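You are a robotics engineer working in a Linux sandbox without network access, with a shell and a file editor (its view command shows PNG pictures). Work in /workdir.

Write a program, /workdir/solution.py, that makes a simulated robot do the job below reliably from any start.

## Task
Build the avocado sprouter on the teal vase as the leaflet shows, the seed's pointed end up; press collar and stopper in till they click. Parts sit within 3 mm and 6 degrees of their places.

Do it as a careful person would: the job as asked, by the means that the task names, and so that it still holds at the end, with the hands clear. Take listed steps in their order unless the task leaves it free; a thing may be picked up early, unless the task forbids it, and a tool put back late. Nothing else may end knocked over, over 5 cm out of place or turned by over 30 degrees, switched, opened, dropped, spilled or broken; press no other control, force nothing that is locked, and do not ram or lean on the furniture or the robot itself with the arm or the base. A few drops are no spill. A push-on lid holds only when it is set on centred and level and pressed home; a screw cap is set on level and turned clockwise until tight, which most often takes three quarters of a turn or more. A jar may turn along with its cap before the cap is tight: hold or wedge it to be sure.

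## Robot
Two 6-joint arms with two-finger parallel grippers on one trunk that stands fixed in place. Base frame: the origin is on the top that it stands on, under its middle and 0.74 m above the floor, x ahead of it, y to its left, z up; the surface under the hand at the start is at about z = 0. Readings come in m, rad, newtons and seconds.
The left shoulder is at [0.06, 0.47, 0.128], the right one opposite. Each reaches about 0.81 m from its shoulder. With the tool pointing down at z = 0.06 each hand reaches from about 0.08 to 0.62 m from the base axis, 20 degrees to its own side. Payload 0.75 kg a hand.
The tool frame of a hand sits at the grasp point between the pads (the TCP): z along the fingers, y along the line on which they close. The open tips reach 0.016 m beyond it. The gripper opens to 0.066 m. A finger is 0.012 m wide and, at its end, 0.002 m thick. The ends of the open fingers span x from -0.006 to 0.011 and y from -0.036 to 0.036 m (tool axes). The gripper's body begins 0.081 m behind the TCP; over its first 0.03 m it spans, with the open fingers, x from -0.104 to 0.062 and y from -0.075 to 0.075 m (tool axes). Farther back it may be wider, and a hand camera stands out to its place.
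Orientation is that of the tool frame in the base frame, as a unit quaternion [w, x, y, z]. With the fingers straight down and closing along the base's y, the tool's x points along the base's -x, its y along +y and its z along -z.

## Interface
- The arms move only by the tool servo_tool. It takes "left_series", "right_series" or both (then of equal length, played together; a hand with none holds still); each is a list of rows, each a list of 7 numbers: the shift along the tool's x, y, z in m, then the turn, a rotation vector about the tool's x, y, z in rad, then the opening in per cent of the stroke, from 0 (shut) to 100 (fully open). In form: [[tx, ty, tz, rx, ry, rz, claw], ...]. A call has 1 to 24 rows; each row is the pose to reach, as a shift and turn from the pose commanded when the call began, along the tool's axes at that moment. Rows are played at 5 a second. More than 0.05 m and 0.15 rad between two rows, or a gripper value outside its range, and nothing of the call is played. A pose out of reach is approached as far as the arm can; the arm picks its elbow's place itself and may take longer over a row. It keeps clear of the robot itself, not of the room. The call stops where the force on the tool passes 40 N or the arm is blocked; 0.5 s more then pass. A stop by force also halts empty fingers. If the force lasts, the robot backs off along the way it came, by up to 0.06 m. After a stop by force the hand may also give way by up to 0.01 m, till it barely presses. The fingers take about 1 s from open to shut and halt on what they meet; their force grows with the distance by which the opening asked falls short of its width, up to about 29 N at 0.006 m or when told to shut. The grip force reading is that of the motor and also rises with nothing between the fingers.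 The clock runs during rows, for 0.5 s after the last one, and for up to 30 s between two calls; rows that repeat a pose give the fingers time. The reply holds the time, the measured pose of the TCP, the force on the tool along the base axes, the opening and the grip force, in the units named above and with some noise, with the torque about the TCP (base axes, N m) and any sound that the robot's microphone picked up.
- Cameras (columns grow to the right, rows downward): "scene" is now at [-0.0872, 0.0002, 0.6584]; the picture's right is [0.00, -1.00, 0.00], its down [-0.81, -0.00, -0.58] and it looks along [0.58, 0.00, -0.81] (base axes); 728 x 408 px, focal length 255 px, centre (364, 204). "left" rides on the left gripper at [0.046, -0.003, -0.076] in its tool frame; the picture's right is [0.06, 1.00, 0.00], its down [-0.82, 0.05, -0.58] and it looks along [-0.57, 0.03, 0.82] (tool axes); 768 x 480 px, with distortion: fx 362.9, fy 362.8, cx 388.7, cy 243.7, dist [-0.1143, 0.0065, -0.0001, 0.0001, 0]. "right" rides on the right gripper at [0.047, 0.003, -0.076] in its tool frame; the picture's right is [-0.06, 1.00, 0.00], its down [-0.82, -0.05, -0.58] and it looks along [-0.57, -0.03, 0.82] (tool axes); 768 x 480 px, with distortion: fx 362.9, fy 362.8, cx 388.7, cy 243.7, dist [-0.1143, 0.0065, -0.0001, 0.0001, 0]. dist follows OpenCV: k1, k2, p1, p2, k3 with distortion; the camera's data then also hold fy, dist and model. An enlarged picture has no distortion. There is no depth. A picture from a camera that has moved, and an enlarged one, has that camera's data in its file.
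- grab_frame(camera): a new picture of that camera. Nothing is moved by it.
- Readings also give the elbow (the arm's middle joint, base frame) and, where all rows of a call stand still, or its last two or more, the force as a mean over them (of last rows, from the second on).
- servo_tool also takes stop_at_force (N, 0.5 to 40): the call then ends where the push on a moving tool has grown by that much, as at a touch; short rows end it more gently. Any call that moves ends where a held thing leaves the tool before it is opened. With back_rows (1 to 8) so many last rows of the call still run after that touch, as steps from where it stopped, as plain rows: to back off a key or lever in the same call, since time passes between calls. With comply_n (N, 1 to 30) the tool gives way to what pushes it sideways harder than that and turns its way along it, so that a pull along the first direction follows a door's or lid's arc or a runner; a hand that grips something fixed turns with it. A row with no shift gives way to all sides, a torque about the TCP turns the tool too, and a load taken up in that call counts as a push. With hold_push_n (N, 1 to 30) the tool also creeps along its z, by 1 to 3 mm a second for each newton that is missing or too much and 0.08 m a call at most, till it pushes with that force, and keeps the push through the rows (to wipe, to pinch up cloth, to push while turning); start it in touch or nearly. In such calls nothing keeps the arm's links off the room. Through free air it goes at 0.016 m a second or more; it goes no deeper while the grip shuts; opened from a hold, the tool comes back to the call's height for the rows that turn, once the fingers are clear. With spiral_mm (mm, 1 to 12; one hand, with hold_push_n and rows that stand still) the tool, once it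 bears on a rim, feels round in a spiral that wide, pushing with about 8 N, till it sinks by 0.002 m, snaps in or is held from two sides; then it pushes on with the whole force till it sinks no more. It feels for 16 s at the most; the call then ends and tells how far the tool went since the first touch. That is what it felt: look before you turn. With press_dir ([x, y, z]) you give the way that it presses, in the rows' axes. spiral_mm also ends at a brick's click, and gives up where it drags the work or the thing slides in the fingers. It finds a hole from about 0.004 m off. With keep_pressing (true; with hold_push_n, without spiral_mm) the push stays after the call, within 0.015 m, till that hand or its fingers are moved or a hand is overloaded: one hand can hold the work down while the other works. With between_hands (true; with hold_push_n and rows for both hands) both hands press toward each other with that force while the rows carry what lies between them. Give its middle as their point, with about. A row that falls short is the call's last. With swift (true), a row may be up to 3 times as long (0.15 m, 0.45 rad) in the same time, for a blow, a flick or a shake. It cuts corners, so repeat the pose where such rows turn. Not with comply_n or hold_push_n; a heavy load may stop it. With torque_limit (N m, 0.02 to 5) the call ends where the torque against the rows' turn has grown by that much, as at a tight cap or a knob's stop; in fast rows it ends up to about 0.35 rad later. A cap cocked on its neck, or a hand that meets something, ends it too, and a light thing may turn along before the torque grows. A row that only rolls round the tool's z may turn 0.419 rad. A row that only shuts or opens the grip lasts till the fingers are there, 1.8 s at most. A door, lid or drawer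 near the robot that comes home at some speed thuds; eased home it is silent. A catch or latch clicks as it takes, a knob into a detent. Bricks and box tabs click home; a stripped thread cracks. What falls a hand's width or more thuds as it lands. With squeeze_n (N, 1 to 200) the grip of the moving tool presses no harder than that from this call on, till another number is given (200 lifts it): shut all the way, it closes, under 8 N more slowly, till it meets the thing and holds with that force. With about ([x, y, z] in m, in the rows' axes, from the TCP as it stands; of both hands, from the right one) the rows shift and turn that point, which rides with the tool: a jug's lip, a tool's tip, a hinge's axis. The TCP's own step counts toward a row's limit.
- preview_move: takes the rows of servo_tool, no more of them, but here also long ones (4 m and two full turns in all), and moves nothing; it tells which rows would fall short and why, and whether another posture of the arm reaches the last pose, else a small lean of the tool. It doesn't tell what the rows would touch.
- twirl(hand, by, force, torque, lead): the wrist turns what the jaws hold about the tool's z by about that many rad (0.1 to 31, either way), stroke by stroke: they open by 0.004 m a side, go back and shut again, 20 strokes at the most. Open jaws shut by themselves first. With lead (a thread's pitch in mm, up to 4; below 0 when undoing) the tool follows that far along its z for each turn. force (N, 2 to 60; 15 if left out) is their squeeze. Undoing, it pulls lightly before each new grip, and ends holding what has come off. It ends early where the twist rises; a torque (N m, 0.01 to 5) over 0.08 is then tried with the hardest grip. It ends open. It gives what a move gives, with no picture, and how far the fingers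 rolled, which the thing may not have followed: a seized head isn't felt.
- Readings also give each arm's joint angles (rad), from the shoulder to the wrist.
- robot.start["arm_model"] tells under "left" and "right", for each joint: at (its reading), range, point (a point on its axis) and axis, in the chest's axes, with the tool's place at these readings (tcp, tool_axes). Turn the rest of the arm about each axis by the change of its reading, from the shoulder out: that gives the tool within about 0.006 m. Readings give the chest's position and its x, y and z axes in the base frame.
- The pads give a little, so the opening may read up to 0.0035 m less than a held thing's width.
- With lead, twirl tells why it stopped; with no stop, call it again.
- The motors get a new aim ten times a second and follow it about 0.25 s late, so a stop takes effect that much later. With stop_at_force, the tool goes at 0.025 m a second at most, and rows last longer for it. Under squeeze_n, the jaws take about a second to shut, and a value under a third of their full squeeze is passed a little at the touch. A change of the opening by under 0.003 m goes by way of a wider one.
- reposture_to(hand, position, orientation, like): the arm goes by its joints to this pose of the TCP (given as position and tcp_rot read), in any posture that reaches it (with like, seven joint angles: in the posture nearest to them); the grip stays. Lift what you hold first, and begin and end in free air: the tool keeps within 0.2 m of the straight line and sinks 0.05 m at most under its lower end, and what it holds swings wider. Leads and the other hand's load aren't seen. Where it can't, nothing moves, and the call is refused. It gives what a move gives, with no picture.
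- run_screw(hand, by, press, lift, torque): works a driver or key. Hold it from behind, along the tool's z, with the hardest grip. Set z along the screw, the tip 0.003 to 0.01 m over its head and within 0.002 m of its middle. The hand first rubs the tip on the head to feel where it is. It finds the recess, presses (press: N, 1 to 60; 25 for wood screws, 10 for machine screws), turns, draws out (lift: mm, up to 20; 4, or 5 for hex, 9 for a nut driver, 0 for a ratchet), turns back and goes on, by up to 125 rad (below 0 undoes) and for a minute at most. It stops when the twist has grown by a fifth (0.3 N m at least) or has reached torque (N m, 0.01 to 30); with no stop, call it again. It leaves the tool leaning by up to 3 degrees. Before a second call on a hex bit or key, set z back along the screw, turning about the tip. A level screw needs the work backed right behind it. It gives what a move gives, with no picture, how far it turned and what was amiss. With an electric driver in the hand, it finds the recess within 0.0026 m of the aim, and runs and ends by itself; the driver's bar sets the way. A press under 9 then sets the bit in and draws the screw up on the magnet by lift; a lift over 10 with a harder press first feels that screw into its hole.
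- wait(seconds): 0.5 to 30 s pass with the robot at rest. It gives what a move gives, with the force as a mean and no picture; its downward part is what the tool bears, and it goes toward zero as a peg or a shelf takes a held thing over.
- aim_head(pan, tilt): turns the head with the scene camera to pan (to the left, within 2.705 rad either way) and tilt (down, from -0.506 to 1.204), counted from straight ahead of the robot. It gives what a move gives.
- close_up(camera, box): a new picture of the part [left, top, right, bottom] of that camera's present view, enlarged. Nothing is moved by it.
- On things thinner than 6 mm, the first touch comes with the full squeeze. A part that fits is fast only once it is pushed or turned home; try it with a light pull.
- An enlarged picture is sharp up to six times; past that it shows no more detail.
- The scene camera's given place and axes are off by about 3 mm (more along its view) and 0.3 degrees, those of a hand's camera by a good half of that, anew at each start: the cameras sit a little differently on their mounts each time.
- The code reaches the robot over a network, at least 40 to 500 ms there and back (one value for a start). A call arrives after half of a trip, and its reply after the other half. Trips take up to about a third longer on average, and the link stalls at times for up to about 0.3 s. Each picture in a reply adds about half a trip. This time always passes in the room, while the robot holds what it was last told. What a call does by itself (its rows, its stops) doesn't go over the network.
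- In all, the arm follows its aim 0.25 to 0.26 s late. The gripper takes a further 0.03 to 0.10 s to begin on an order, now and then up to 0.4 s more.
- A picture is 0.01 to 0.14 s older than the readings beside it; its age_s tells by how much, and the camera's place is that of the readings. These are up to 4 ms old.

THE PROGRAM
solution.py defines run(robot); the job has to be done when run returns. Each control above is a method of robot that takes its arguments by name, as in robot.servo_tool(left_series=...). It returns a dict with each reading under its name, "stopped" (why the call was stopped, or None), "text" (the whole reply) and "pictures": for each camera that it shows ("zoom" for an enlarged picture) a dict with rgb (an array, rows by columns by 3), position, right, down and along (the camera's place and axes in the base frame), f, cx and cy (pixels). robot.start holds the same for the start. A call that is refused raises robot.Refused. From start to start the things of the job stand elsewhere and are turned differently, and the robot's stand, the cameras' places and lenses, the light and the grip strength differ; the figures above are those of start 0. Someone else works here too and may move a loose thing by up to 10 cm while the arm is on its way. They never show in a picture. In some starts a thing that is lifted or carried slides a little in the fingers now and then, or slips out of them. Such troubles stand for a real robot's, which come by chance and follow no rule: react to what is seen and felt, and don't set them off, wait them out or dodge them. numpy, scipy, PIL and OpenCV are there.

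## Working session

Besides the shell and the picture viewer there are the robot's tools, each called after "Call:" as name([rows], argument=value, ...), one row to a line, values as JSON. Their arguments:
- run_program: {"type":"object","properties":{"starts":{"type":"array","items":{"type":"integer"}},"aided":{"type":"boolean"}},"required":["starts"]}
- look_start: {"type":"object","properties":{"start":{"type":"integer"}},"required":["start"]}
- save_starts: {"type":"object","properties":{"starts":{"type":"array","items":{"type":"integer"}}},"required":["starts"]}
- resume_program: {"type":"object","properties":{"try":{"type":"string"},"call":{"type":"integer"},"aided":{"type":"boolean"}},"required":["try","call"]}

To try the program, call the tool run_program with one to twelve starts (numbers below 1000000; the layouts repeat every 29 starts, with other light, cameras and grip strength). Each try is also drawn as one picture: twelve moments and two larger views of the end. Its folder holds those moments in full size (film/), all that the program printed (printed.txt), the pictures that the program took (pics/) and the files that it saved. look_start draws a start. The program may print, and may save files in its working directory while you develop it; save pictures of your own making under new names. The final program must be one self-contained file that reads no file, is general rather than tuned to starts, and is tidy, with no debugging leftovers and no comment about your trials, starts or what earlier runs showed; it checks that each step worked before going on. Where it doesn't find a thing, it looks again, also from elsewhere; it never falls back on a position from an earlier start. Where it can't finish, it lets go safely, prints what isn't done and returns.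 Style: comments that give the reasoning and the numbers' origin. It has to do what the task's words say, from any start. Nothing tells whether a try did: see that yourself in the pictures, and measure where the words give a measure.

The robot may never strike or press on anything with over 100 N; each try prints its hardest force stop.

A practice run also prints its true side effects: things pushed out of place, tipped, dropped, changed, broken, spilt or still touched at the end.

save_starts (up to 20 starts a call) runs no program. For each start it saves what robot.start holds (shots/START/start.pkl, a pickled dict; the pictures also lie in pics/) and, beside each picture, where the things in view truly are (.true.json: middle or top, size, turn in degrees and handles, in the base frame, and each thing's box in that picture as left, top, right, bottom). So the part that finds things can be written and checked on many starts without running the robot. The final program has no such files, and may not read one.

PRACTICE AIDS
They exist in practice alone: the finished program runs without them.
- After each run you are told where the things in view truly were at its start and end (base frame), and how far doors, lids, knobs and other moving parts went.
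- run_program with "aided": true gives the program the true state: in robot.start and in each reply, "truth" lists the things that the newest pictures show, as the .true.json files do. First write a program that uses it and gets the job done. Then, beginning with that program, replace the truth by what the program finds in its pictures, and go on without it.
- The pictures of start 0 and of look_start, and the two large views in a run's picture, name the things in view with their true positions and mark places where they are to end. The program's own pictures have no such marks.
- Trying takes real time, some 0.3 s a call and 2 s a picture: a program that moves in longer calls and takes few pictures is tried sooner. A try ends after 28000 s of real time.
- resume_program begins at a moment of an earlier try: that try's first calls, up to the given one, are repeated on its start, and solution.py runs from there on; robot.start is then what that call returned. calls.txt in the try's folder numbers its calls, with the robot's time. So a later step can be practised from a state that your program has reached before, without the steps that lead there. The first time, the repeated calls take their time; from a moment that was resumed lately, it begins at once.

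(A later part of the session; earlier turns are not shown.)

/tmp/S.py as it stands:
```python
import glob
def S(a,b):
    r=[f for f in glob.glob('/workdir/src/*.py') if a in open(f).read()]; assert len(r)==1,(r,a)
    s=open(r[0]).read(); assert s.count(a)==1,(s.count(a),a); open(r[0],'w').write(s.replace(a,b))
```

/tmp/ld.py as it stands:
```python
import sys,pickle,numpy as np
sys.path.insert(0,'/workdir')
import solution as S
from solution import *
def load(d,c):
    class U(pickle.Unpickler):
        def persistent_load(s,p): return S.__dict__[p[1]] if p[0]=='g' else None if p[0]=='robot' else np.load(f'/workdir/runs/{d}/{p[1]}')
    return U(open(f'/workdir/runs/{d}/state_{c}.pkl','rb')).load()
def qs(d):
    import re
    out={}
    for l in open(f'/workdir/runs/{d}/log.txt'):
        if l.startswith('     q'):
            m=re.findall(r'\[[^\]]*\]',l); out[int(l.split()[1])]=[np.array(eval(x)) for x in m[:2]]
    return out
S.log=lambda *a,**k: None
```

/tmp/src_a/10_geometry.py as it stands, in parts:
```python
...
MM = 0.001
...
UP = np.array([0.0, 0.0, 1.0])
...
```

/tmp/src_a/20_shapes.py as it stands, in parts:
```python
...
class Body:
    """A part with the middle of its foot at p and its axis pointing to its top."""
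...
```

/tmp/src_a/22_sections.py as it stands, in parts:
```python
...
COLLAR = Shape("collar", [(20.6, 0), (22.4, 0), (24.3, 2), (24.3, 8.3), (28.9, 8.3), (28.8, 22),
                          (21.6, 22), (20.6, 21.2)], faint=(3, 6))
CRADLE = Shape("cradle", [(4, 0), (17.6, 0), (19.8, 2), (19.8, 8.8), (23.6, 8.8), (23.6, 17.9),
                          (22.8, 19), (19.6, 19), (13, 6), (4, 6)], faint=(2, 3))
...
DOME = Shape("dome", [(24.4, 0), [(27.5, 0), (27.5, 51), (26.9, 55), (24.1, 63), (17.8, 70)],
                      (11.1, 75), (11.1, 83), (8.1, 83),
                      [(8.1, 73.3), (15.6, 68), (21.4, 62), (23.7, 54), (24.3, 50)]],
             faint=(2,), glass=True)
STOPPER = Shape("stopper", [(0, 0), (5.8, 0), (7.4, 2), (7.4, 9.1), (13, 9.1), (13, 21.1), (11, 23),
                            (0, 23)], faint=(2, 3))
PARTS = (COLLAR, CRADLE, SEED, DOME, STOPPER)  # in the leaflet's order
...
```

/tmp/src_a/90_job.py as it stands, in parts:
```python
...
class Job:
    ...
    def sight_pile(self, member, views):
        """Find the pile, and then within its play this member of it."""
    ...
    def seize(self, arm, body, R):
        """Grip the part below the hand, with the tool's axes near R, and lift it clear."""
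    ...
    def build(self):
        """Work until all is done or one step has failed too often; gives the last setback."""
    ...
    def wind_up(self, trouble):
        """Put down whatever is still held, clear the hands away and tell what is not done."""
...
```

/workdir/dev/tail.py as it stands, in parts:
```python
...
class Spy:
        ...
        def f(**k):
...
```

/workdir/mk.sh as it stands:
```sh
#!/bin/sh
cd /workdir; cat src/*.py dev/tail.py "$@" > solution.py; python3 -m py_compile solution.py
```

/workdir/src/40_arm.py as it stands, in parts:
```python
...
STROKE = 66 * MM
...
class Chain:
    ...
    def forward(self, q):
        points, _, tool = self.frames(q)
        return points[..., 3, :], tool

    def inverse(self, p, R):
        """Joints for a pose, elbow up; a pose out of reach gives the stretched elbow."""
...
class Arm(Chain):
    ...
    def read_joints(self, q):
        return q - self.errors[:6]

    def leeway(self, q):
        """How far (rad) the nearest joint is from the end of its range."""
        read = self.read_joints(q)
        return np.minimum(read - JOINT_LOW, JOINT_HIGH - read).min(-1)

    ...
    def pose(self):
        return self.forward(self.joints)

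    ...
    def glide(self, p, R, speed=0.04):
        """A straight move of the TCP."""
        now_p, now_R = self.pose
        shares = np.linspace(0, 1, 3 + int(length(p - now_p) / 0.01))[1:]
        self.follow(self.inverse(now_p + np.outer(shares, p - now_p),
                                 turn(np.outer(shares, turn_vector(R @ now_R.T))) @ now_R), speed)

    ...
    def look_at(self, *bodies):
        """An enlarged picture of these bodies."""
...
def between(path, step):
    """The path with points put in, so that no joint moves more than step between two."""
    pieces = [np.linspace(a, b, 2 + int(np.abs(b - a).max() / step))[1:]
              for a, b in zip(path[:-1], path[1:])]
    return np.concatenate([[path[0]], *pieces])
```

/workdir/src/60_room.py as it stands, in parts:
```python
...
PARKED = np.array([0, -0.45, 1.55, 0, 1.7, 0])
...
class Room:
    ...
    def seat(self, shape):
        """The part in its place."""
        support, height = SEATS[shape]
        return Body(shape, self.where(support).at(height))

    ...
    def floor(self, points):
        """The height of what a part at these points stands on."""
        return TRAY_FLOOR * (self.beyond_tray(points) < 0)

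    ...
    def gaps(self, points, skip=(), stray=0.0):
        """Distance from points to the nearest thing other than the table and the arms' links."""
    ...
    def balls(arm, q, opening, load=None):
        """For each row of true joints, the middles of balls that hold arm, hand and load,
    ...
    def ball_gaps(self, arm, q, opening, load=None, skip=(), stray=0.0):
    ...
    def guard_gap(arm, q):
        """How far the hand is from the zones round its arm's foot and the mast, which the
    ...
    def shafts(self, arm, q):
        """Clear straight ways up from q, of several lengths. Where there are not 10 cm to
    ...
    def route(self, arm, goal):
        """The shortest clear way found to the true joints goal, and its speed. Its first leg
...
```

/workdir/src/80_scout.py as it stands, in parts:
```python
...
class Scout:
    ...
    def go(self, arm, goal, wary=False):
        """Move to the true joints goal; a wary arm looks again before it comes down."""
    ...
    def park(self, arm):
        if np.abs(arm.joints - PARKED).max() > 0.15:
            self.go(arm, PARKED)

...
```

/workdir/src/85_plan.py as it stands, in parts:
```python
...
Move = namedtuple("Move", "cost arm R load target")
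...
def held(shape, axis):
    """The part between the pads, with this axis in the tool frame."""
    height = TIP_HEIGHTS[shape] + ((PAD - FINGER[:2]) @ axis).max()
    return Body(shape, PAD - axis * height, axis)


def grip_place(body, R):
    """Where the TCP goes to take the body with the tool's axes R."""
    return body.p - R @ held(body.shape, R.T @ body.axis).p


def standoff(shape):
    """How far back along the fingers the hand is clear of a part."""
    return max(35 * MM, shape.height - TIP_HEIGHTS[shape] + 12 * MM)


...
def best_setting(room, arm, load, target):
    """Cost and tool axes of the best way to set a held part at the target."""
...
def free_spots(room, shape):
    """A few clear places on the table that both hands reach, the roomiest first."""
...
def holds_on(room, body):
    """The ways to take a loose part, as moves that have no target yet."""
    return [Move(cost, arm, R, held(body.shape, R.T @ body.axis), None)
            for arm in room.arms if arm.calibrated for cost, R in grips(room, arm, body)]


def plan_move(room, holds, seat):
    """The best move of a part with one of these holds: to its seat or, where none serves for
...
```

View /tmp/a.png

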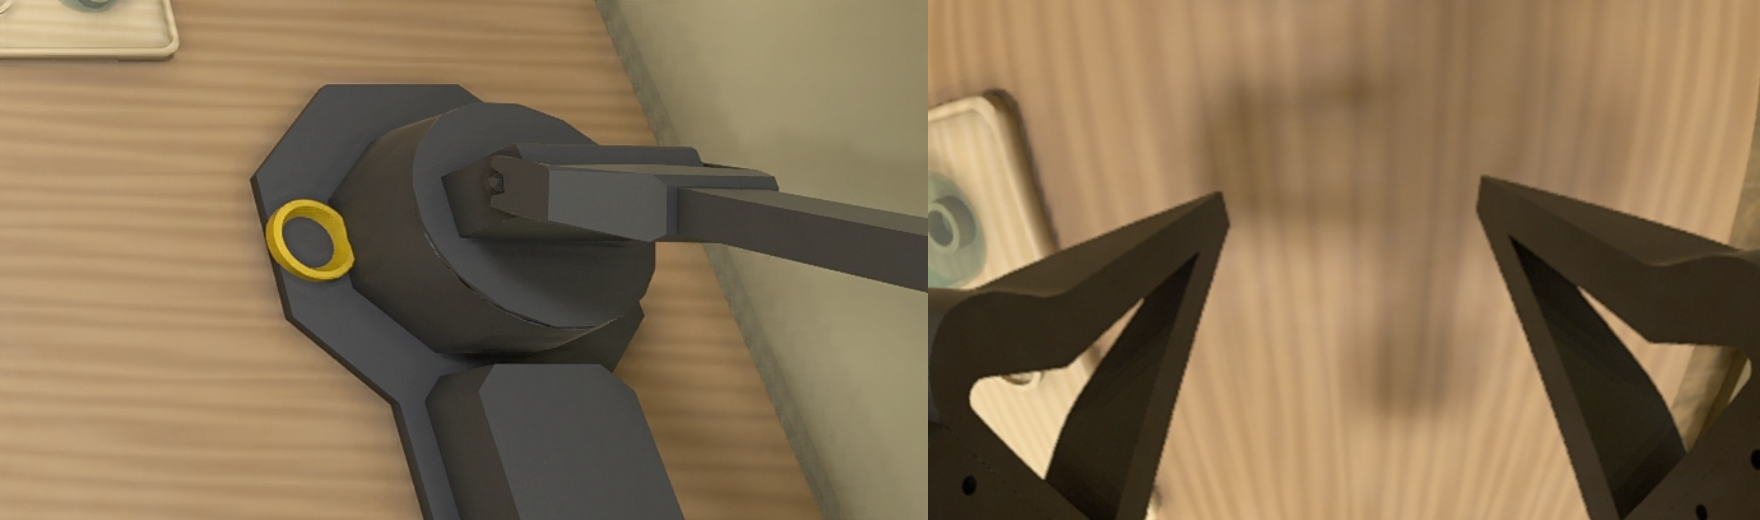

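```bash
cd /workdir; cat src/22_sections.py | sed -n '1,45p'; grep -v '^     q' runs/067_start263/log.txt | sed -n '/^\[313\] press/,/^\[341\]/p' | grep -v refit | cut -c1-150 | grep -v nudge
```

```text
# The kit's half sections, measured in calibrated pictures from several sides.
VASE = Shape("vase", [(0, 0), [(38, 0), (44, 10), (47.2, 22), (47.5, 38), (45.5, 56), (40.9, 76),
                               (33.5, 94), (30.1, 103.5)],
                      (29.5, 112), (24.9, 110.3), (24.9, 100), (0, 100)], faint=(1, 4))
COLLAR = Shape("collar", [(20.6, 0), (22.4, 0), (24.3, 2), (24.3, 8.3), (28.9, 8.3), (28.8, 22),
                          (21.6, 22), (20.6, 21.2)], faint=(3, 6))
CRADLE = Shape("cradle", [(4, 0), (17.6, 0), (19.8, 2), (19.8, 8.8), (23.6, 8.8), (23.6, 17.9),
                          (22.8, 19), (19.6, 19), (13, 6), (4, 6)], faint=(2, 3))
SEED = Shape("seed", [(0, 0), [(7.6, 0), (11.9, 2.5), (15.1, 7), (16.7, 13), (17.15, 19),
                               (16.25, 26), (13.9, 33), (9.9, 39), (5, 43), (2, 44.1)],
                      (0, 44.4)], faint=(1,))
DOME = Shape("dome", [(24.4, 0), [(27.5, 0), (27.5, 51), (26.9, 55), (24.1, 63), (17.8, 70)],
                      (11.1, 75), (11.1, 83), (8.1, 83),
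                      [(8.1, 73.3), (15.6, 68), (21.4, 62), (23.7, 54), (24.3, 50)]],
             faint=(2,), glass=True)
STOPPER = Shape("stopper", [(0, 0), (5.8, 0), (7.4, 2), (7.4, 9.1), (13, 9.1), (13, 21.1), (11, 23),
                            (0, 23)], faint=(2, 3))
PARTS = (COLLAR, CRADLE, SEED, DOME, STOPPER)  # in the leaflet's order
CLICKING = (COLLAR, STOPPER)
# What centres each part, and how high its foot then stands over that thing's foot.
SEATS = {COLLAR: (VASE, 103.5 * MM), CRADLE: (COLLAR, 13.2 * MM), SEED: (CRADLE, 6 * MM),
         DOME: (CRADLE, 8.8 * MM), STOPPER: (DOME, 73.9 * MM)}
# How far down each part the fingertips reach: 2 mm short of the rim that it sinks into,
# and on the dome well down its straight wall, for its tapering shoulder gives no hold.
TIP_HEIGHTS = {COLLAR: 11 * MM, CRADLE: 10.8 * MM, SEED: 15.2 * MM, DOME: 25 * MM,
               STOPPER: 11.3 * MM}


class Pile:
    """The vase with some parts in their seats, as one shape."""
    name, radius, height = VASE.name, VASE.radius, VASE.height

    def __init__(self, parts):
        self.members = {VASE: Body(VASE, np.zeros(3))}
        for shape in parts:
            support, height = SEATS[shape]
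            self.members[shape] = Body(shape, self.members[support].at(height))
        self.section = np.concatenate([shape.section + body.p[1:]
                                       for shape, body in self.members.items()])

    def edges(self, eye):
        # The seed stands loose in its bowl, so it is no guide to where the rest is.
        found = [(body.p, *shape.edges(eye - body.p))
[313] press
  route left 0.1 0.025 1 3 1
  seat stopper [208.2  75.8   1. ] 0.63 [ 0.  -0.1  0.1] 0.84 | mine [208.5  74.7 212. ] 0.0
   lower [ 0.2  0.3 10. ] tilt 0.4 push 0.0 1
   lower [0.6 0.2 8.1] tilt 0.3 push 0.0 1
   lower [0.4 0.2 5.1] tilt 0.3 push 0.0 1
[322]    heard snap, pop stopped None
   lower [ 0.6 -0.5  3.4] tilt 0.1 push 2.1 1
   lower [ 0.6 -0.2  3.3] tilt 0.5 push 4.3 1
[324]    heard snap stopped None
   lower [ 0.4 -0.1  3.6] tilt 1.0 push 4.2 2
[325]    heard pop stopped None
[326] press
  route left 0.1 0.025 1 3 1
  seat stopper [208.6  75.    0.2] 0.71 [ 0.  -0.1 -0. ] 0.81 | mine [208.6  74.6 211.1] 0.0
   lower [-0.3 -0.2  8.5] tilt 0.3 push 0.0 1
   lower [0.1 0.1 5.1] tilt 0.4 push 0.0 1
   lower [ 0.7 -0.8  4.4] tilt 0.1 push 7.0 1
   lower [ 0.6 -0.5  4.3] tilt 0.3 push 7.6 1
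   lower [ 0.6 -0.1  4.3] tilt 0.5 push 8.2 1
   lower [ 0.6 -0.   4.2] tilt 0.8 push 10.0 1
   lower [0.5 0.1 4.3] tilt 1.4 push 10.3 1
[339]    heard snap stopped None
   lower [0.4 0.1 4.4] tilt 2.1 push 10.9 2
[340]    heard pop stopped None
[341]    heard snap stopped None
```

```bash
cd /workdir; cat > /tmp/foot.py <<'E'
exec(open('/tmp/ld.py').read())
job=load('067_start262',151); room=job.room
for a in job.arms: a.read=a.read_joints(PARKED); a.opening=a.width=STROKE
arm=job.arms[1]
for d in (0.082,0.1,0.11,0.12,0.13,0.14,0.16):
    body=room.bodies[CRADLE]=Body(CRADLE,[0.06,-0.47+d,0])
    hs=holds_on(room,body)
    if hs:
        h=min(hs,key=lambda h:h.cost); q=arm.inverse(grip_place(body,h.R),h.R); print(d,round(h.cost,1),np.round(q,2),round(room.guard_gap(arm,q)/MM))
    else: print(d,None)
E
python3 /tmp/foot.py; ls dev
```

```text
0.082 None
0.1 None
0.11 5.9 [ 1.56  0.1   2.46 -0.01  1.33 -0.  ] -6
0.12 2.3 [ 1.56  0.12  2.42 -0.01  1.34 -0.  ] 4
0.13 0.5 [ 1.56  0.14  2.39 -0.01  1.35 -0.  ] 13
0.14 0.2 [ 1.56  0.17  2.35 -0.01  1.37 -0.  ] 23
0.16 0.2 [1.45 0.1  2.35 0.08 1.29 0.09] 36
base0.py
c1.py
c2.py
c3.py
c4.py
c5.py
c6.py
cal.py
dyn0.py
dyn1.py
e1.py
e2.py
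e3.py
e4.py
e5.py
e6.py
e7.py
e8.py
e9.py
ed.py
f1.py
f2.py
f3.py
final_a.py
fit0.py
g1.py
g2.py
g3.py
k1.py
k2.py
k3.py
k4.py
k5.py
k6.py
kin0.py
l1.py
lib.py
loc0.py
mic.py
n1.py
n2.py
n3.py
p1.py
p2.py
pl.py
r1.py
re.py
resume.txt
s1.py
s2.py
seedfit.py
seeds.py
sol_043.py
src_v1
src_v2
t1.py
t2.py
t3.py
t4.py
t5.py
tail.py
x1.py
x1a.py
x2.py
x3.py
x4.py
x5.py
x6.py
x7.py
x8.py
x9.py
y1.py
y2.py
z1.py
z2.py
```

```bash
cd /workdir; cat runs/*/printed.txt | grep -o 'heard .* stopped' | sed 's/ stopped.*//' | sort | uniq -c; for f in runs/0[56]*/printed.txt; do grep -o 'heard [a-z, ]* stopped\|press$\|\] cradle' $f | sed 's/heard //; s/ stopped//; s/\] cradle/|/' | uniq | tr '\n' '/' ; echo; done | sed 's/snap/S/g; s/pop/x/g; s/press/P/g' | sort | uniq -c | sort -rn | head -40
```

```text
     28 heard None
     38 heard pop
    318 heard snap
     38 heard snap, pop
      4 heard thud
     31 
     21 P/S/|/S/
     16 P/S/|/P/S/
     12 S/|/P/S/
     10 P/S/|/P/S, x/S/
      5 S/|/S/
      3 P/S/|/P/S, x/S/x/S/
      3 P/S/|/P/S, x/S/x/P/S/
      3 P/S/|/
      2 S/|/P/S, x/S/
      2 P/S/
      1 S/|/x/S/P/S/
      1 S/|/thud stopped/|/S/
      1 S/|/P/S, x/S/x/P/S/
      1 P/S/|/x/S/
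      1 P/S/|/S/x/P/S/x/P/S/
      1 P/S/|/S, x/P/S/
      1 P/S/|/P/S/x/S/
      1 P/S/|/P/S, x/S/x/P/S/x/S/
      1 P/S/x/S/
      1 P/S, x/S/
```

```bash
cd /workdir; cat > dev/pull.py <<'E'


def run(robot):
    robot=Spy(robot); job=Job(robot); robot.job=job
    job.wind_up(job.build())
    room,scout=job.room,job.scout
    if len(room.built)<5: return
    try:
        arm,R=job.poise
        body=room.bodies[STOPPER]
        arm.opening=STROKE
        scout.go(arm, arm.inverse(grip_place(body,R)-R[:,2]*standoff(STOPPER),R))
        job.sight_pile(STOPPER,[arm.look_at(body, Body(COLLAR, body.p-0.01*UP))])
        job.seize(arm, room.bodies[STOPPER], R)
        arm.glide(arm.pose[0]+0.025*UP,R)
        del room.bodies[DOME]; del room.built[3:]
        scout.park(arm)
        other=[a for a in job.arms if a is not arm][0]
        body=room.bodies[COLLAR]
        hs=[h for h in holds_on(room,body) if h.arm is other and abs(h.R[2,2])>0.8]
        if not hs: print('no collar hold'); return
        R=min(hs,key=lambda h:h.cost+3*(np.arcsin(-h.R[2,0])-0.2)**2).R
        other.opening=STROKE
        scout.go(other, other.inverse(grip_place(body,R)-R[:,2]*0.06,R))
        job.sight_pile(COLLAR,[other.look_at(body)])
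        job.seize(other, room.bodies[COLLAR], R)
    except Setback as s: print('pull:',s)
E
./mk.sh dev/pull.py
```

```text
(no output)
```

Call:
run_program(starts=[263,267,268,272,273,274,275,276])

```text
start 263: the program ran to its end; ended at 595 s after 311 calls; force stops 0; side effects: sp collar is still touched; sp stopper is still touched; picture: runs/068_start263/film.png
truly, at the start (base frame, m): sprouting vase middle [0.204, 0.077, 0.056], turned 73.0 degrees; seed cradle middle [0.184, -0.033, 0.01], turned -63.0 degrees; avocado seed middle [0.417, -0.289, 0.022], turned 138.0 degrees; glass dome middle [0.246, -0.398, 0.042], turned 156.0 degrees; cork collar middle [0.257, -0.22, 0.016], turned 124.0 degrees; vent stopper middle [0.101, -0.18, 0.012], turned -116.0 degrees; sprouter parts tray middle [0.222, -0.22, 0.007], turned -90.0 degrees
truly, at the end (base frame, m): sprouting vase middle [0.197, 0.058, 0.056], turned 73.0 degrees; seed cradle middle [0.204, 0.077, 0.197], turned -76.0 degrees; avocado seed middle [0.204, 0.078, 0.216], turned -176.0 degrees; glass dome middle [0.204, 0.079, 0.238], turned 126.0 degrees; cork collar middle [0.203, 0.075, 0.186], turned 152.0 degrees; vent stopper middle [0.31, 0.473, 0.351], turned -42.0 degrees; sprouter leaflet middle [0.504, 0.031, 0.133], turned -93.0 degrees; sprouter parts tray middle [0.222, -0.22, 0.007], turned -90.0 degrees
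[53] collar right 0.91 pitch 18 [0.205 0.075 0.104]
[89] press
[99]    heard snap stopped None
[104] cradle left 0.8 pitch 10 [0.208 0.076 0.118]
[142] seed right 0.87 pitch 17 [0.208 0.076 0.123]
[189] dome right 1.17 pitch 25 [0.207 0.077 0.126]
[228] stopper left 1.14 pitch 25 [0.208 0.077 0.199]
[267]    heard snap stopped None
The sprouter is built.
[284]    heard pop stopped None
[309]    heard pop stopped None

start 267: the program ran to its end; ended at 643 s after 339 calls; force stops 0; side effects: sp collar is still touched; sp stopper is still touched; picture: runs/068_start267/film.png
truly, at the start (base frame, m): sprouting vase middle [0.248, 0.066, 0.056], turned 78.0 degrees; seed cradle middle [0.111, -0.137, 0.011], turned -168.0 degrees; avocado seed middle [0.256, -0.267, 0.027], turned 90.0 degrees; glass dome middle [0.119, 0.019, 0.042], turned 131.0 degrees; cork collar middle [0.383, -0.219, 0.011], turned 93.0 degrees; vent stopper middle [0.103, -0.227, 0.013], turned -89.0 degrees; sprouter leaflet middle [0.483, 0.117, 0.133], turned -98.0 degrees; sprouter parts tray middle [0.222, -0.17, 0.007], turned -90.0 degrees
truly, at the end (base frame, m): sprouting vase middle [0.248, 0.066, 0.056], turned 78.0 degrees; seed cradle middle [0.246, 0.066, 0.205], turned 87.0 degrees; avocado seed middle [0.246, 0.066, 0.224], turned 92.0 degrees; glass dome middle [0.323, 0.469, 0.308], turned -123.0 degrees; cork collar middle [0.247, 0.066, 0.194], turned 123.0 degrees; vent stopper middle [0.321, 0.469, 0.352], turned -81.0 degrees; sprouter leaflet middle [0.483, 0.117, 0.133], turned -98.0 degrees; sprouter parts tray middle [0.222, -0.17, 0.007], turned -90.0 degrees
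[48] collar right 0.82 pitch 18 [0.245 0.069 0.104]
[87] press
[96]    heard snap stopped None
[101] cradle right 1.11 pitch 12 [0.25  0.068 0.116]
[146] seed right 0.98 pitch 17 [0.248 0.069 0.122]
[189] dome left 0.38 pitch 10 [0.248 0.069 0.125]
[227] stopper right 4.11 pitch -42 [ 0.1  -0.08  0.  ]
[264] stopper left 0.78 pitch 18 [0.247 0.07  0.2  ]
[302] press
[311]    heard snap, pop stopped None
[313]    heard snap stopped None
The sprouter is built.
[337]    heard pop stopped None

start 268: the program ran to its end; ended at 654 s after 337 calls; force stops 0; side effects: sp collar is still touched; sp stopper is still touched; picture: runs/068_start268/film.png
truly, at the start (base frame, m): sprouting vase middle [0.3, 0.051, 0.056], turned -82.0 degrees; seed cradle middle [0.409, 0.066, 0.01], turned -51.0 degrees; avocado seed middle [0.187, -0.072, 0.022], turned 16.0 degrees; glass dome middle [0.228, -0.342, 0.042], turned -125.0 degrees; cork collar middle [0.365, -0.153, 0.016], turned 16.0 degrees; vent stopper middle [0.312, -0.115, 0.017], turned 54.0 degrees; sprouter leaflet middle [0.605, 0.051, 0.133], turned -93.0 degrees; sprouter parts tray middle [0.322, -0.17, 0.007], turned -90.0 degrees
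truly, at the end (base frame, m): sprouting vase middle [0.3, 0.051, 0.056], turned -82.0 degrees; seed cradle middle [0.301, 0.051, 0.205], turned -81.0 degrees; avocado seed middle [0.301, 0.05, 0.224], turned 30.0 degrees; glass dome middle [0.314, 0.469, 0.309], turned -125.0 degrees; cork collar middle [0.301, 0.051, 0.194], turned 33.0 degrees; vent stopper middle [0.318, 0.47, 0.353], turned 98.0 degrees; sprouter parts tray middle [0.322, -0.17, 0.007], turned -90.0 degrees; sprouter leaflet middle [0.605, 0.051, 0.133], turned -93.0 degrees
[53] collar right 0.82 pitch 17 [0.301 0.051 0.104]
[59] Setback: the collar is no longer where it was
[73] collar right 0.87 pitch 17 [0.301 0.051 0.104]
[116] press
[130]    heard snap stopped None
[135] cradle left 0.89 pitch 10 [0.301 0.051 0.118]
[174] seed left 0.66 pitch 18 [0.301 0.051 0.123]
[216] dome right 1.2 pitch 25 [0.301 0.051 0.125]
[258] stopper left 0.96 pitch 25 [0.3   0.05  0.199]
[299] press
[309]    heard snap stopped None
The sprouter is built.
[335]    heard pop stopped None

start 272: the program ran to its end; ended at 618 s after 336 calls; force stops 0; side effects: sp collar is still touched; sp stopper is still touched; picture: runs/068_start272/film.png
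truly, at the start (base frame, m): sprouting vase middle [0.135, 0.087, 0.056], turned -7.0 degrees; seed cradle middle [0.25, -0.247, 0.015], turned -123.0 degrees; avocado seed middle [0.217, -0.165, 0.027], turned -170.0 degrees; glass dome middle [0.088, -0.18, 0.042], turned 56.0 degrees; cork collar middle [0.32, 0.063, 0.011], turned 155.0 degrees; vent stopper middle [0.367, -0.248, 0.012], turned -120.0 degrees; sprouter leaflet middle [0.492, 0.054, 0.133], turned -95.0 degrees; sprouter parts tray middle [0.222, -0.17, 0.007], turned -90.0 degrees
truly, at the end (base frame, m): sprouting vase middle [0.135, 0.087, 0.056], turned -7.0 degrees; seed cradle middle [0.135, 0.087, 0.202], turned -108.0 degrees; avocado seed middle [0.135, 0.087, 0.221], turned -155.0 degrees; glass dome middle [0.311, -0.468, 0.303], turned -4.0 degrees; cork collar middle [0.135, 0.087, 0.191], turned 125.0 degrees; vent stopper middle [0.316, -0.47, 0.347], turned 167.0 degrees; sprouter parts tray middle [0.222, -0.17, 0.007], turned -90.0 degrees; sprouter leaflet middle [0.492, 0.054, 0.133], turned -95.0 degrees
[55] collar left 0.64 pitch 10 [0.136 0.085 0.104]
[64] Setback: the collar is no longer where it was
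[78] collar left 0.65 pitch 10 [0.137 0.085 0.104]
[118] press
[127]    heard snap stopped None
[131] cradle right 0.95 pitch 17 [0.139 0.086 0.118]
[170] seed right 0.86 pitch 17 [0.139 0.085 0.123]
[222] dome left 0.67 pitch 25 [0.139 0.085 0.125]
[260] stopper right 1.24 pitch 25 [0.14  0.085 0.199]
[294]    heard snap stopped None
The sprouter is built.
[333]    heard pop stopped None

start 273: the program ran to its end; ended at 586 s after 331 calls; force stops 0; side effects: sp collar is still touched; sp stopper is still touched; picture: runs/068_start273/film.png
truly, at the start (base frame, m): sprouting vase middle [0.297, 0.06, 0.056], turned 36.0 degrees; seed cradle middle [0.177, 0.006, 0.01], turned 160.0 degrees; avocado seed middle [0.256, -0.259, 0.027], turned -116.0 degrees; glass dome middle [0.255, -0.083, 0.047], turned 131.0 degrees; cork collar middle [0.165, -0.087, 0.016], turned 173.0 degrees; vent stopper middle [0.119, -0.216, 0.012], turned 90.0 degrees; sprouter leaflet middle [0.502, 0.065, 0.133], turned -93.0 degrees; sprouter parts tray middle [0.222, -0.17, 0.007], turned -90.0 degrees
truly, at the end (base frame, m): sprouting vase middle [0.297, 0.06, 0.056], turned 36.0 degrees; seed cradle middle [0.297, 0.059, 0.201], turned 167.0 degrees; avocado seed middle [0.296, 0.058, 0.219], turned -133.0 degrees; glass dome middle [0.313, -0.474, 0.303], turned 89.0 degrees; cork collar middle [0.297, 0.058, 0.189], turned -172.0 degrees; vent stopper middle [0.318, -0.476, 0.347], turned 90.0 degrees; sprouter leaflet middle [0.502, 0.065, 0.133], turned -93.0 degrees; sprouter parts tray middle [0.222, -0.17, 0.007], turned -90.0 degrees
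[55] collar left 1.02 pitch 18 [0.294 0.062 0.104]
[93] press
[102]    heard snap stopped None
[106] cradle left 0.69 pitch 10 [0.293 0.063 0.118]
[149] seed right 1.05 pitch 17 [0.292 0.063 0.123]
[191] dome left 0.44 pitch 17 [0.292 0.063 0.126]
[231] stopper right 1.7 pitch 25 [0.291 0.064 0.199]
[270] press
[278]    heard snap, pop stopped None
[280]    heard snap stopped None
[281]    heard pop stopped None
[282] press
[291]    heard snap stopped None
The sprouter is built.
[329]    heard pop stopped None

start 274: the program ran to its end; ended at 1026 s after 351 calls; force stops 0; side effects: sp stopper is still touched; picture: runs/068_start274/film.png
truly, at the start (base frame, m): sprouting vase middle [0.165, 0.163, 0.056], turned -160.0 degrees; seed cradle middle [0.331, 0.018, 0.01], turned -96.0 degrees; avocado seed middle [0.329, -0.231, 0.022], turned 5.0 degrees; glass dome middle [0.075, -0.257, 0.042], turned -131.0 degrees; cork collar middle [0.22, -0.21, 0.016], turned 101.0 degrees; vent stopper middle [-0.023, -0.08, 0.012], turned -138.0 degrees; sprouter leaflet middle [0.498, 0.064, 0.133], turned -86.0 degrees; sprouter parts tray middle [0.222, -0.17, 0.007], turned -90.0 degrees
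truly, at the end (base frame, m): sprouting vase middle [0.165, 0.163, 0.056], turned -160.0 degrees; seed cradle middle [0.165, 0.162, 0.126], turned -109.0 degrees; avocado seed middle [0.165, 0.162, 0.145], turned 82.0 degrees; glass dome middle [0.165, 0.163, 0.167], turned -116.0 degrees; cork collar middle [0.165, 0.163, 0.115], turned 116.0 degrees; vent stopper middle [-0.023, -0.078, 0.036], turned -137.0 degrees; sprouter parts tray middle [0.222, -0.17, 0.007], turned -90.0 degrees
[54] collar right 2.06 pitch 10 [0.22 0.02 0.  ]
[88] collar left 0.63 pitch 9 [0.164 0.161 0.104]
[122] press
[131]    heard snap stopped None
[134] cradle left 0.73 pitch 10 [0.166 0.163 0.117]
[180] seed right 2.05 pitch 10 [0.14 0.02 0.  ]
[210] seed left 0.63 pitch 9 [0.166 0.162 0.122]
[250] dome right 1.89 pitch -5 [0.14 0.02 0.  ]
[283] dome left 0.34 pitch 10 [0.166 0.163 0.126]
[317] stopper right 3.57 pitch -27 [ 0.1  -0.04  0.  ]
[340] Setback: no clear way for the right arm
[341] Setback: no clear way for the right arm
[342] Setback: no clear way for the right arm
[343] Setback: no clear way for the right arm
[344] Setback: no clear way for the right arm
[345] Setback: no clear way for the right arm
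[346] Setback: no clear way for the right arm
[347] Setback: no clear way for the right arm
[348] Setback: no clear way for the right arm
[349] Setback: no clear way for the right arm
[350] Setback: no clear way for the right arm
[351] Setback: no clear way for the right arm
Not done: the stopper is not in its place; last setback: no clear way for the right arm

start 275: the program ran to its end; ended at 612 s after 337 calls; force stops 0; side effects: sp collar is still touched; sp stopper is still touched; picture: runs/068_start275/film.png
truly, at the start (base frame, m): sprouting vase middle [0.287, 0.084, 0.056], turned 162.0 degrees; seed cradle middle [0.146, -0.09, 0.01], turned -89.0 degrees; avocado seed middle [0.232, -0.338, 0.022], turned -133.0 degrees; glass dome middle [0.405, -0.011, 0.042], turned 152.0 degrees; cork collar middle [0.434, -0.096, 0.011], turned 87.0 degrees; vent stopper middle [0.22, -0.192, 0.012], turned 180.0 degrees; sprouter parts tray middle [0.322, -0.17, 0.007], turned -78.0 degrees; sprouter leaflet middle [0.598, 0.06, 0.133], turned -88.0 degrees
truly, at the end (base frame, m): sprouting vase middle [0.287, 0.084, 0.056], turned 162.0 degrees; seed cradle middle [0.285, 0.087, 0.207], turned -75.0 degrees; avocado seed middle [0.285, 0.087, 0.226], turned 149.0 degrees; glass dome middle [0.285, 0.086, 0.248], turned 152.0 degrees; cork collar middle [0.285, 0.087, 0.196], turned 132.0 degrees; vent stopper middle [0.314, 0.472, 0.358], turned -44.0 degrees; sprouter parts tray middle [0.322, -0.17, 0.007], turned -78.0 degrees; sprouter leaflet middle [0.598, 0.06, 0.133], turned -88.0 degrees
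[54] collar right 0.95 pitch 17 [0.284 0.083 0.104]
[89]    heard snap stopped None
[96] cradle left 0.75 pitch 17 [0.287 0.084 0.116]
[137] seed right 1.4 pitch 23 [0.288 0.084 0.122]
[188] dome left 0.46 pitch 17 [0.287 0.085 0.125]
[228] stopper right 2.39 pitch 10 [0.16 0.   0.  ]
[261] stopper left 0.71 pitch 9 [0.287 0.085 0.199]
[297] press
[307]    heard snap, pop stopped None
[308]    heard snap stopped None
[309]    heard pop stopped None
[310]    heard snap stopped None
The sprouter is built.
[319]    heard pop stopped None
[335]    heard pop stopped None

start 276: the program ran to its end; ended at 710 s after 376 calls; force stops 0; side effects: sp collar is still touched; sp stopper is still touched; picture: runs/068_start276/film.png
truly, at the start (base frame, m): sprouting vase middle [0.375, 0.06, 0.056], turned 18.0 degrees; seed cradle middle [0.214, -0.012, 0.01], turned 117.0 degrees; avocado seed middle [0.122, -0.117, 0.022], turned 85.0 degrees; glass dome middle [0.421, -0.057, 0.042], turned -90.0 degrees; cork collar middle [0.312, -0.375, 0.011], turned 84.0 degrees; vent stopper middle [0.46, -0.284, 0.012], turned -139.0 degrees; sprouter leaflet middle [0.582, -0.024, 0.133], turned -90.0 degrees; sprouter parts tray middle [0.322, -0.22, 0.007], turned -90.0 degrees
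truly, at the end (base frame, m): sprouting vase middle [0.375, 0.06, 0.056], turned 18.0 degrees; seed cradle middle [0.374, 0.06, 0.208], turned 132.0 degrees; avocado seed middle [0.374, 0.059, 0.226], turned 129.0 degrees; glass dome middle [0.318, 0.474, 0.309], turned -60.0 degrees; cork collar middle [0.375, 0.06, 0.196], turned 30.0 degrees; vent stopper middle [0.316, 0.475, 0.353], turned -19.0 degrees; sprouter leaflet middle [0.582, -0.024, 0.133], turned -90.0 degrees; sprouter parts tray middle [0.322, -0.22, 0.007], turned -90.0 degrees
[54] collar right 1.38 pitch 25 [0.374 0.06  0.104]
[63] Setback: the collar is no longer where it was
[77] collar right 1.49 pitch 25 [0.374 0.06  0.104]
[112] press
[121]    heard snap stopped None
[126] cradle left 0.75 pitch 18 [0.375 0.06  0.118]
[165] seed left 0.74 pitch 18 [0.376 0.059 0.122]
[215] dome left 0.91 pitch 25 [0.376 0.059 0.125]
[264] stopper right 2.15 pitch 10 [0.24 0.   0.  ]
[298] stopper left 0.78 pitch 17 [0.376 0.06  0.199]
[336] press
[345]    heard snap stopped None
The sprouter is built.
[374]    heard pop stopped None
```

```bash
cd /workdir; ./mk.sh; ls runs/068_start274/state_3*; grep -v '^     q' runs/068_start274/log.txt | sed -n '/^\[317\]/,/^\[340\]/p' | grep -v 'refit\|nudge' | cut -c1-150; cat > /tmp/t274.py <<'E'
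exec(open('/tmp/ld.py').read())
def worst(room,arm,q,stray=0):
    g=room.ball_gaps(arm,q,max(arm.opening,arm.width),arm.load,(),stray); pts,r=room.balls(arm,q,max(arm.opening,arm.width),arm.load); k=np.argmin(g); p,R=arm.forward(q)
    return f'gap {g[k]/MM:.1f} ball {k}/{len(g)} at {np.round(pts[k]/MM)} tool {np.round(R.T@(pts[k]-p)/MM)} r {r[k]/MM:.0f} leeway {arm.leeway(q):.2f} guard {room.guard_gap(arm,q)/MM:.0f}'
job=load('068_start274',315); room=job.room; arm=job.arms[1]
Q=qs('068_start274'); c=max(Q)
for i,a in enumerate(job.arms): a.read=Q[c][i][[0,1,3,4,5,6]]*a.signs
p,R=arm.pose; arm.load=held(STOPPER,R.T@UP); del room.bodies[STOPPER]; arm.opening=0; arm.width=0.025
print(c,np.round(arm.read,2),np.round(arm.pose[0]/MM),np.round(R,2),worst(room,arm,arm.joints))
for s in room.shafts(arm,arm.joints): print(len(s),np.round(arm.forward(s[-1])[0]/MM),worst(room,arm,s[-1]))
E
python3 /tmp/t274.py
```

```text
runs/068_start274/state_306.pkl
runs/068_start274/state_315.pkl
[317] stopper right 3.57 pitch -27 [ 0.1  -0.04  0.  ]
  route right 0 0.006 1 3 26
  confirm vase zoom_on 0.69
  confirm stopper look_at 0.99
learn right 0.83 9 moved [0.1 0.1 0. ] [ 0.01 -0.01 -0.01] rms 0.2 0.35
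    stopper [0.95, 0.34, 0.47, 0.45, 0.43, 0.46, 0.95]
  standoff [-0.8 -0.6  0. ] [-0. -0.  1.] 0.95 | mine [-22.4 -80.4  11.4] 0.0
  arrive [-0.4  0.3  1.9]
  width 0.0245
  load [0.1 0.4 0.1] [ 0.2 -0.1  0.1] 0.94 0.0245 | mine [-21.4 -80.5  29.5] 0.3
  direct inf
[340] Setback: no clear way for the right arm
351 [ 2.03  0.19  2.03 -0.64  0.83 -1.52] [-29. -85.  49.] [[ 0.63  0.71  0.32]
 [ 0.62 -0.7   0.34]
 [ 0.47 -0.01 -0.89]] gap 14.4 ball 94/126 at [-24. -65.  24.] tool [ 4. -9. 30.] r 0 leeway 0.57 guard 17
1 [-29. -85.  49.] gap 14.4 ball 94/126 at [-24. -65.  24.] tool [ 4. -9. 30.] r 0 leeway 0.57 guard 17
3 [-29. -85.  69.] gap 17.1 ball 94/126 at [-24. -65.  44.] tool [ 4. -9. 30.] r 0 leeway 0.57 guard 14
6 [-29. -85.  99.] gap 24.2 ball 78/126 at [-93. -62. 189.] tool [ 16. -62. -92.] r 23 leeway 0.57 guard 11
10 [-29. -85. 139.] gap 19.3 ball 78/126 at [-93. -62. 229.] tool [ 16. -62. -92.] r 23 leeway 0.57 guard 7
14 [-29. -85. 179.] gap 14.8 ball 78/126 at [-93. -62. 269.] tool [ 16. -62. -92.] r 23 leeway 0.58 guard 5
19 [-29. -85. 229.] gap 10.2 ball 78/126 at [-93. -62. 319.] tool [ 16. -62. -92.] r 23 leeway 0.58 guard 3
26 [-29. -85. 299.] gap 5.7 ball 78/126 at [-93. -62. 389.] tool [ 16. -62. -92.] r 23 leeway 0.53 guard 0
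```

View /workdir/runs/068_start274/film/11_1026s.png

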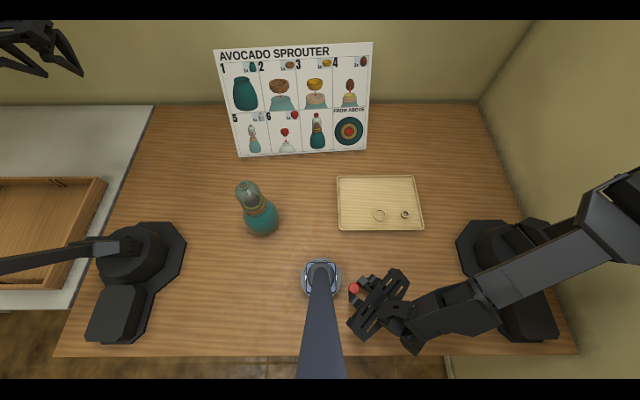

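```bash
cd /workdir; python3 - <<'E'
exec(open('/tmp/S.py').read())
S('''        """Clear straight ways up from q, of several lengths. Where there are not 10 cm to
        rise, they go back along the fingers or aslant."""
        (p, R), runs = arm.forward(q), []
''','''        """Clear straight ways up from q, of several lengths. Where there are not 10 cm to
        rise, or that leads along the mast or a wall, they go back along the fingers or aslant."""
        (p, R), runs, openness = arm.forward(q), [], []
''')
S('''            runs.append(path[:np.cumprod(clear).sum()])
        run = max(runs, key=lambda run: min(len(run), 10))
        return [run[:count] for count in np.unique(np.minimum([1, 3, 6, 10, 14, 19, 26], len(run)))]
''','''            runs.append(path[:np.cumprod(clear).sum()])
            openness.append(gaps[min(len(runs[-1]), 14) - 1])
        first = np.argmax([min(len(run), 10) for run in runs])
        chosen = {first} if openness[first] > 25 * MM else {first, np.argmax(openness)}
        return [runs[i][:count] for i in chosen
                for count in np.unique(np.minimum([1, 3, 6, 10, 14, 19, 26], len(runs[i])))]
''')
E
./mk.sh; cat >> /tmp/t274.py <<'E'
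S.log=print
import time; t=time.time(); a,d,s=room.route(arm,PARKED); print(time.time()-t, np.round(arm.forward(a)[0][[0,-4,-3,-2,-1]]/MM), room.guard_gap(arm,between(a,0.03)).min())
print(plan_move(room,[Move(0,arm,None,arm.load,None)],room.seat(STOPPER)).target.p)
E
python3 /tmp/t274.py | cut -c1-150 | tail -18
```

```text
14 [-29. -85. 179.] gap 14.8 ball 78/126 at [-93. -62. 269.] tool [ 16. -62. -92.] r 23 leeway 0.58 guard 5
19 [-29. -85. 229.] gap 10.2 ball 78/126 at [-93. -62. 319.] tool [ 16. -62. -92.] r 23 leeway 0.58 guard 3
26 [-29. -85. 299.] gap 5.7 ball 78/126 at [-93. -62. 389.] tool [ 16. -62. -92.] r 23 leeway 0.53 guard 0
1 [-29. -85.  49.] gap 14.4 ball 94/126 at [-24. -65.  24.] tool [ 4. -9. 30.] r 0 leeway 0.57 guard 17
3 [-36. -91.  67.] gap 24.1 ball 94/126 at [-30. -72.  42.] tool [ 4. -9. 30.] r 0 leeway 0.55 guard 24
6 [ -45. -101.   93.] gap 43.0 ball 83/126 at [-40. -98. 192.] tool [ 51.   0. -84.] r 20 leeway 0.51 guard 34
10 [ -58. -115.  129.] gap 56.7 ball 83/126 at [ -53. -111.  227.] tool [ 51.  -0. -84.] r 20 leeway 0.46 guard 48
14 [ -71. -128.  164.] gap 69.8 ball 123/126 at [  22. -510.  433.] tool [ -55.  332. -337.] r 25 leeway 0.41 guard 63
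19 [ -87. -145.  209.] gap 56.8 ball 123/126 at [  33. -523.  432.] tool [ -56.  349. -287.] r 25 leeway 0.34 guard 80
26 [-110. -169.  270.] gap 50.3 ball 123/126 at [  42. -530.  432.] tool [ -55.  360. -216.] r 25 leeway 0.24 guard 106
  route right 0.1 0.025 26 3 10
21.134743213653564 [[ -29.  -85.   49.]
 [-110. -169.  270.]
 [-110. -169.  270.]
 [ 223. -199.  368.]
 [ 317. -471.  462.]] 0.016669899431345628
  direct inf
[0.14 0.02 0.  ]
```

```bash
cd /workdir; cat > /tmp/esc.py <<'E'
exec(open('/tmp/ld.py').read())
import glob,time
from multiprocessing import Pool
def worst(room,arm,q,stray=0):
    g=room.ball_gaps(arm,q,max(arm.opening,arm.width),arm.load,(),stray); pts,r=room.balls(arm,q,max(arm.opening,arm.width),arm.load); k=np.argmin(g); p,R=arm.forward(q)
    return f'gap {g[k]/MM:.1f} ball {k}/{len(g)} at {np.round(pts[k]/MM)} leeway {arm.leeway(q):.2f} q {np.round(q,2)}'
def one(d):
    c=min(int(f.split('_')[-1][:-4]) for f in glob.glob(f'runs/{d}/state_*'))
    job=load(d,c); room=job.room; rng=np.random.default_rng(int(d[-3:])); tiers=[]
    S.log=lambda *a,**k: tiers.append(a[3]+a[2]) if a and a[0]=='  route' else None
    n=0
    while n<8:
        for a in job.arms: a.read=a.read_joints(PARKED); a.opening=a.width=STROKE; a.load=None
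        shape=PARTS[rng.integers(5)]; p=np.array([rng.uniform(-0.05,0.7),rng.uniform(-0.58,0.4),0]); 
        if n%2: p=np.array([rng.uniform(-0.05,0.1),rng.uniform(-0.35,0.2),0])
        g=room.gaps(p+0.02*UP,[shape])-shape.radius
        if g<0 or min(room.gaps(p+0.09*UP,[shape])-shape.radius,room.gaps(p+0.04*UP,PARTS)-shape.radius)>0.05: continue
        p[2]=room.floor(p); old=room.bodies[shape]; body=room.bodies[shape]=Body(shape,p)
        hs=holds_on(room,body)
        def go(tag,goal,at):
            t=time.time()
            try:
                a,dn,_=room.route(arm,goal); gg=room.guard_gap(arm,between(np.r_[a,dn],0.03))
                if gg.min()<min(0.005,gg[0]-0.003,gg[-1]-0.003) or time.time()-t>25: print(d,tag,'guard',np.round([gg.min(),gg[0],gg[-1]],3),round(time.time()-t),flush=True)
            except Setback: print(f'{d} {tag} {shape.name} {np.round(p/MM)} {arm.side} {mv.cost:.1f} {time.time()-t:.0f}s '+worst(room,arm,at),flush=True)
        if hs:
            n+=1
            mv=min(hs,key=lambda h:h.cost+2*(np.arcsin(-h.R[2,0])-0.17)**2); arm=mv.arm;R=mv.R
            q=arm.inverse(grip_place(body,R)-R[:,2]*standoff(shape),R)
            go('TO',q,q)
            q=arm.inverse(grip_place(body,R)+0.02*UP+rng.normal(size=3)*2*MM,R)
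            arm.read=arm.read_joints(q); arm.load=mv.load; del room.bodies[shape]; arm.opening=0; arm.width=2*shape.radius
            tg=Body(shape,next(free_spots(room,shape))); c_,R=best_setting(room,arm,arm.load,tg)
            if np.isfinite(c_): go('FROM',arm.inverse(tg.p-R@arm.load.p+0.03*UP,R),q)
        else: tiers.append(-1)
        room.bodies[shape]=old
    return tiers
ds=[d[5:] for d in sorted(glob.glob('runs/067_*'))]
T=sum(Pool(2).map(one,ds,1),[])
print(Counter(map(float,np.round(T,3))))
E
time OMP_NUM_THREADS=1 timeout 570 python3 /tmp/esc.py
```

```text
067_start260 TO guard [0.002 0.3   0.028] 26
067_start264 TO guard [0.03  0.287 0.03 ] 33
067_start260 FROM cradle [ -47. -100.    0.] right 0.5 95s gap 24.3 ball 89/126 at [ -64. -117.   24.] leeway 0.63 q [ 1.97  0.19  1.97 -0.25  0.91 -1.81]
067_start264 TO guard [0.027 0.287 0.027] 30
067_start264 TO guard [0.035 0.287 0.035] 39
067_start266 TO collar [ -47. -356.    0.] right 0.4 12s gap 5.1 ball 99/102 at [  72. -575.  421.] leeway 0.35 q [ 2.25 -0.3   2.5   0.04  1.15  0.13]
067_start266 FROM collar [ -47. -356.    0.] right 0.4 14s gap 6.9 ball 123/126 at [  71. -573.  422.] leeway 0.35 q [ 2.25 -0.29  2.55  0.04  1.09  0.13]
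067_start264 FROM guard [0.009 0.024 0.022] 29
067_start267 TO guard [0.015 0.289 0.023] 39
067_start267 FROM dome [-35. -93.   0.] right 0.5 35s gap 17.2 ball 94/126 at [-35. -63.  20.] leeway 0.68 q [ 1.92  0.18  1.94 -0.24  0.94 -1.87]
067_start268 FROM dome [   7. -327.    0.] right 0.2 50s gap 13.4 ball 93/126 at [  13. -355.   19.] leeway 0.43 q [ 1.9  -0.23  2.47  0.02  1.24  0.06]
Counter({0.125: 179, 0.012: 7, 0.006: 1})
real	7m21.148s
user	12m47.341s
sys	0m1.740s
```

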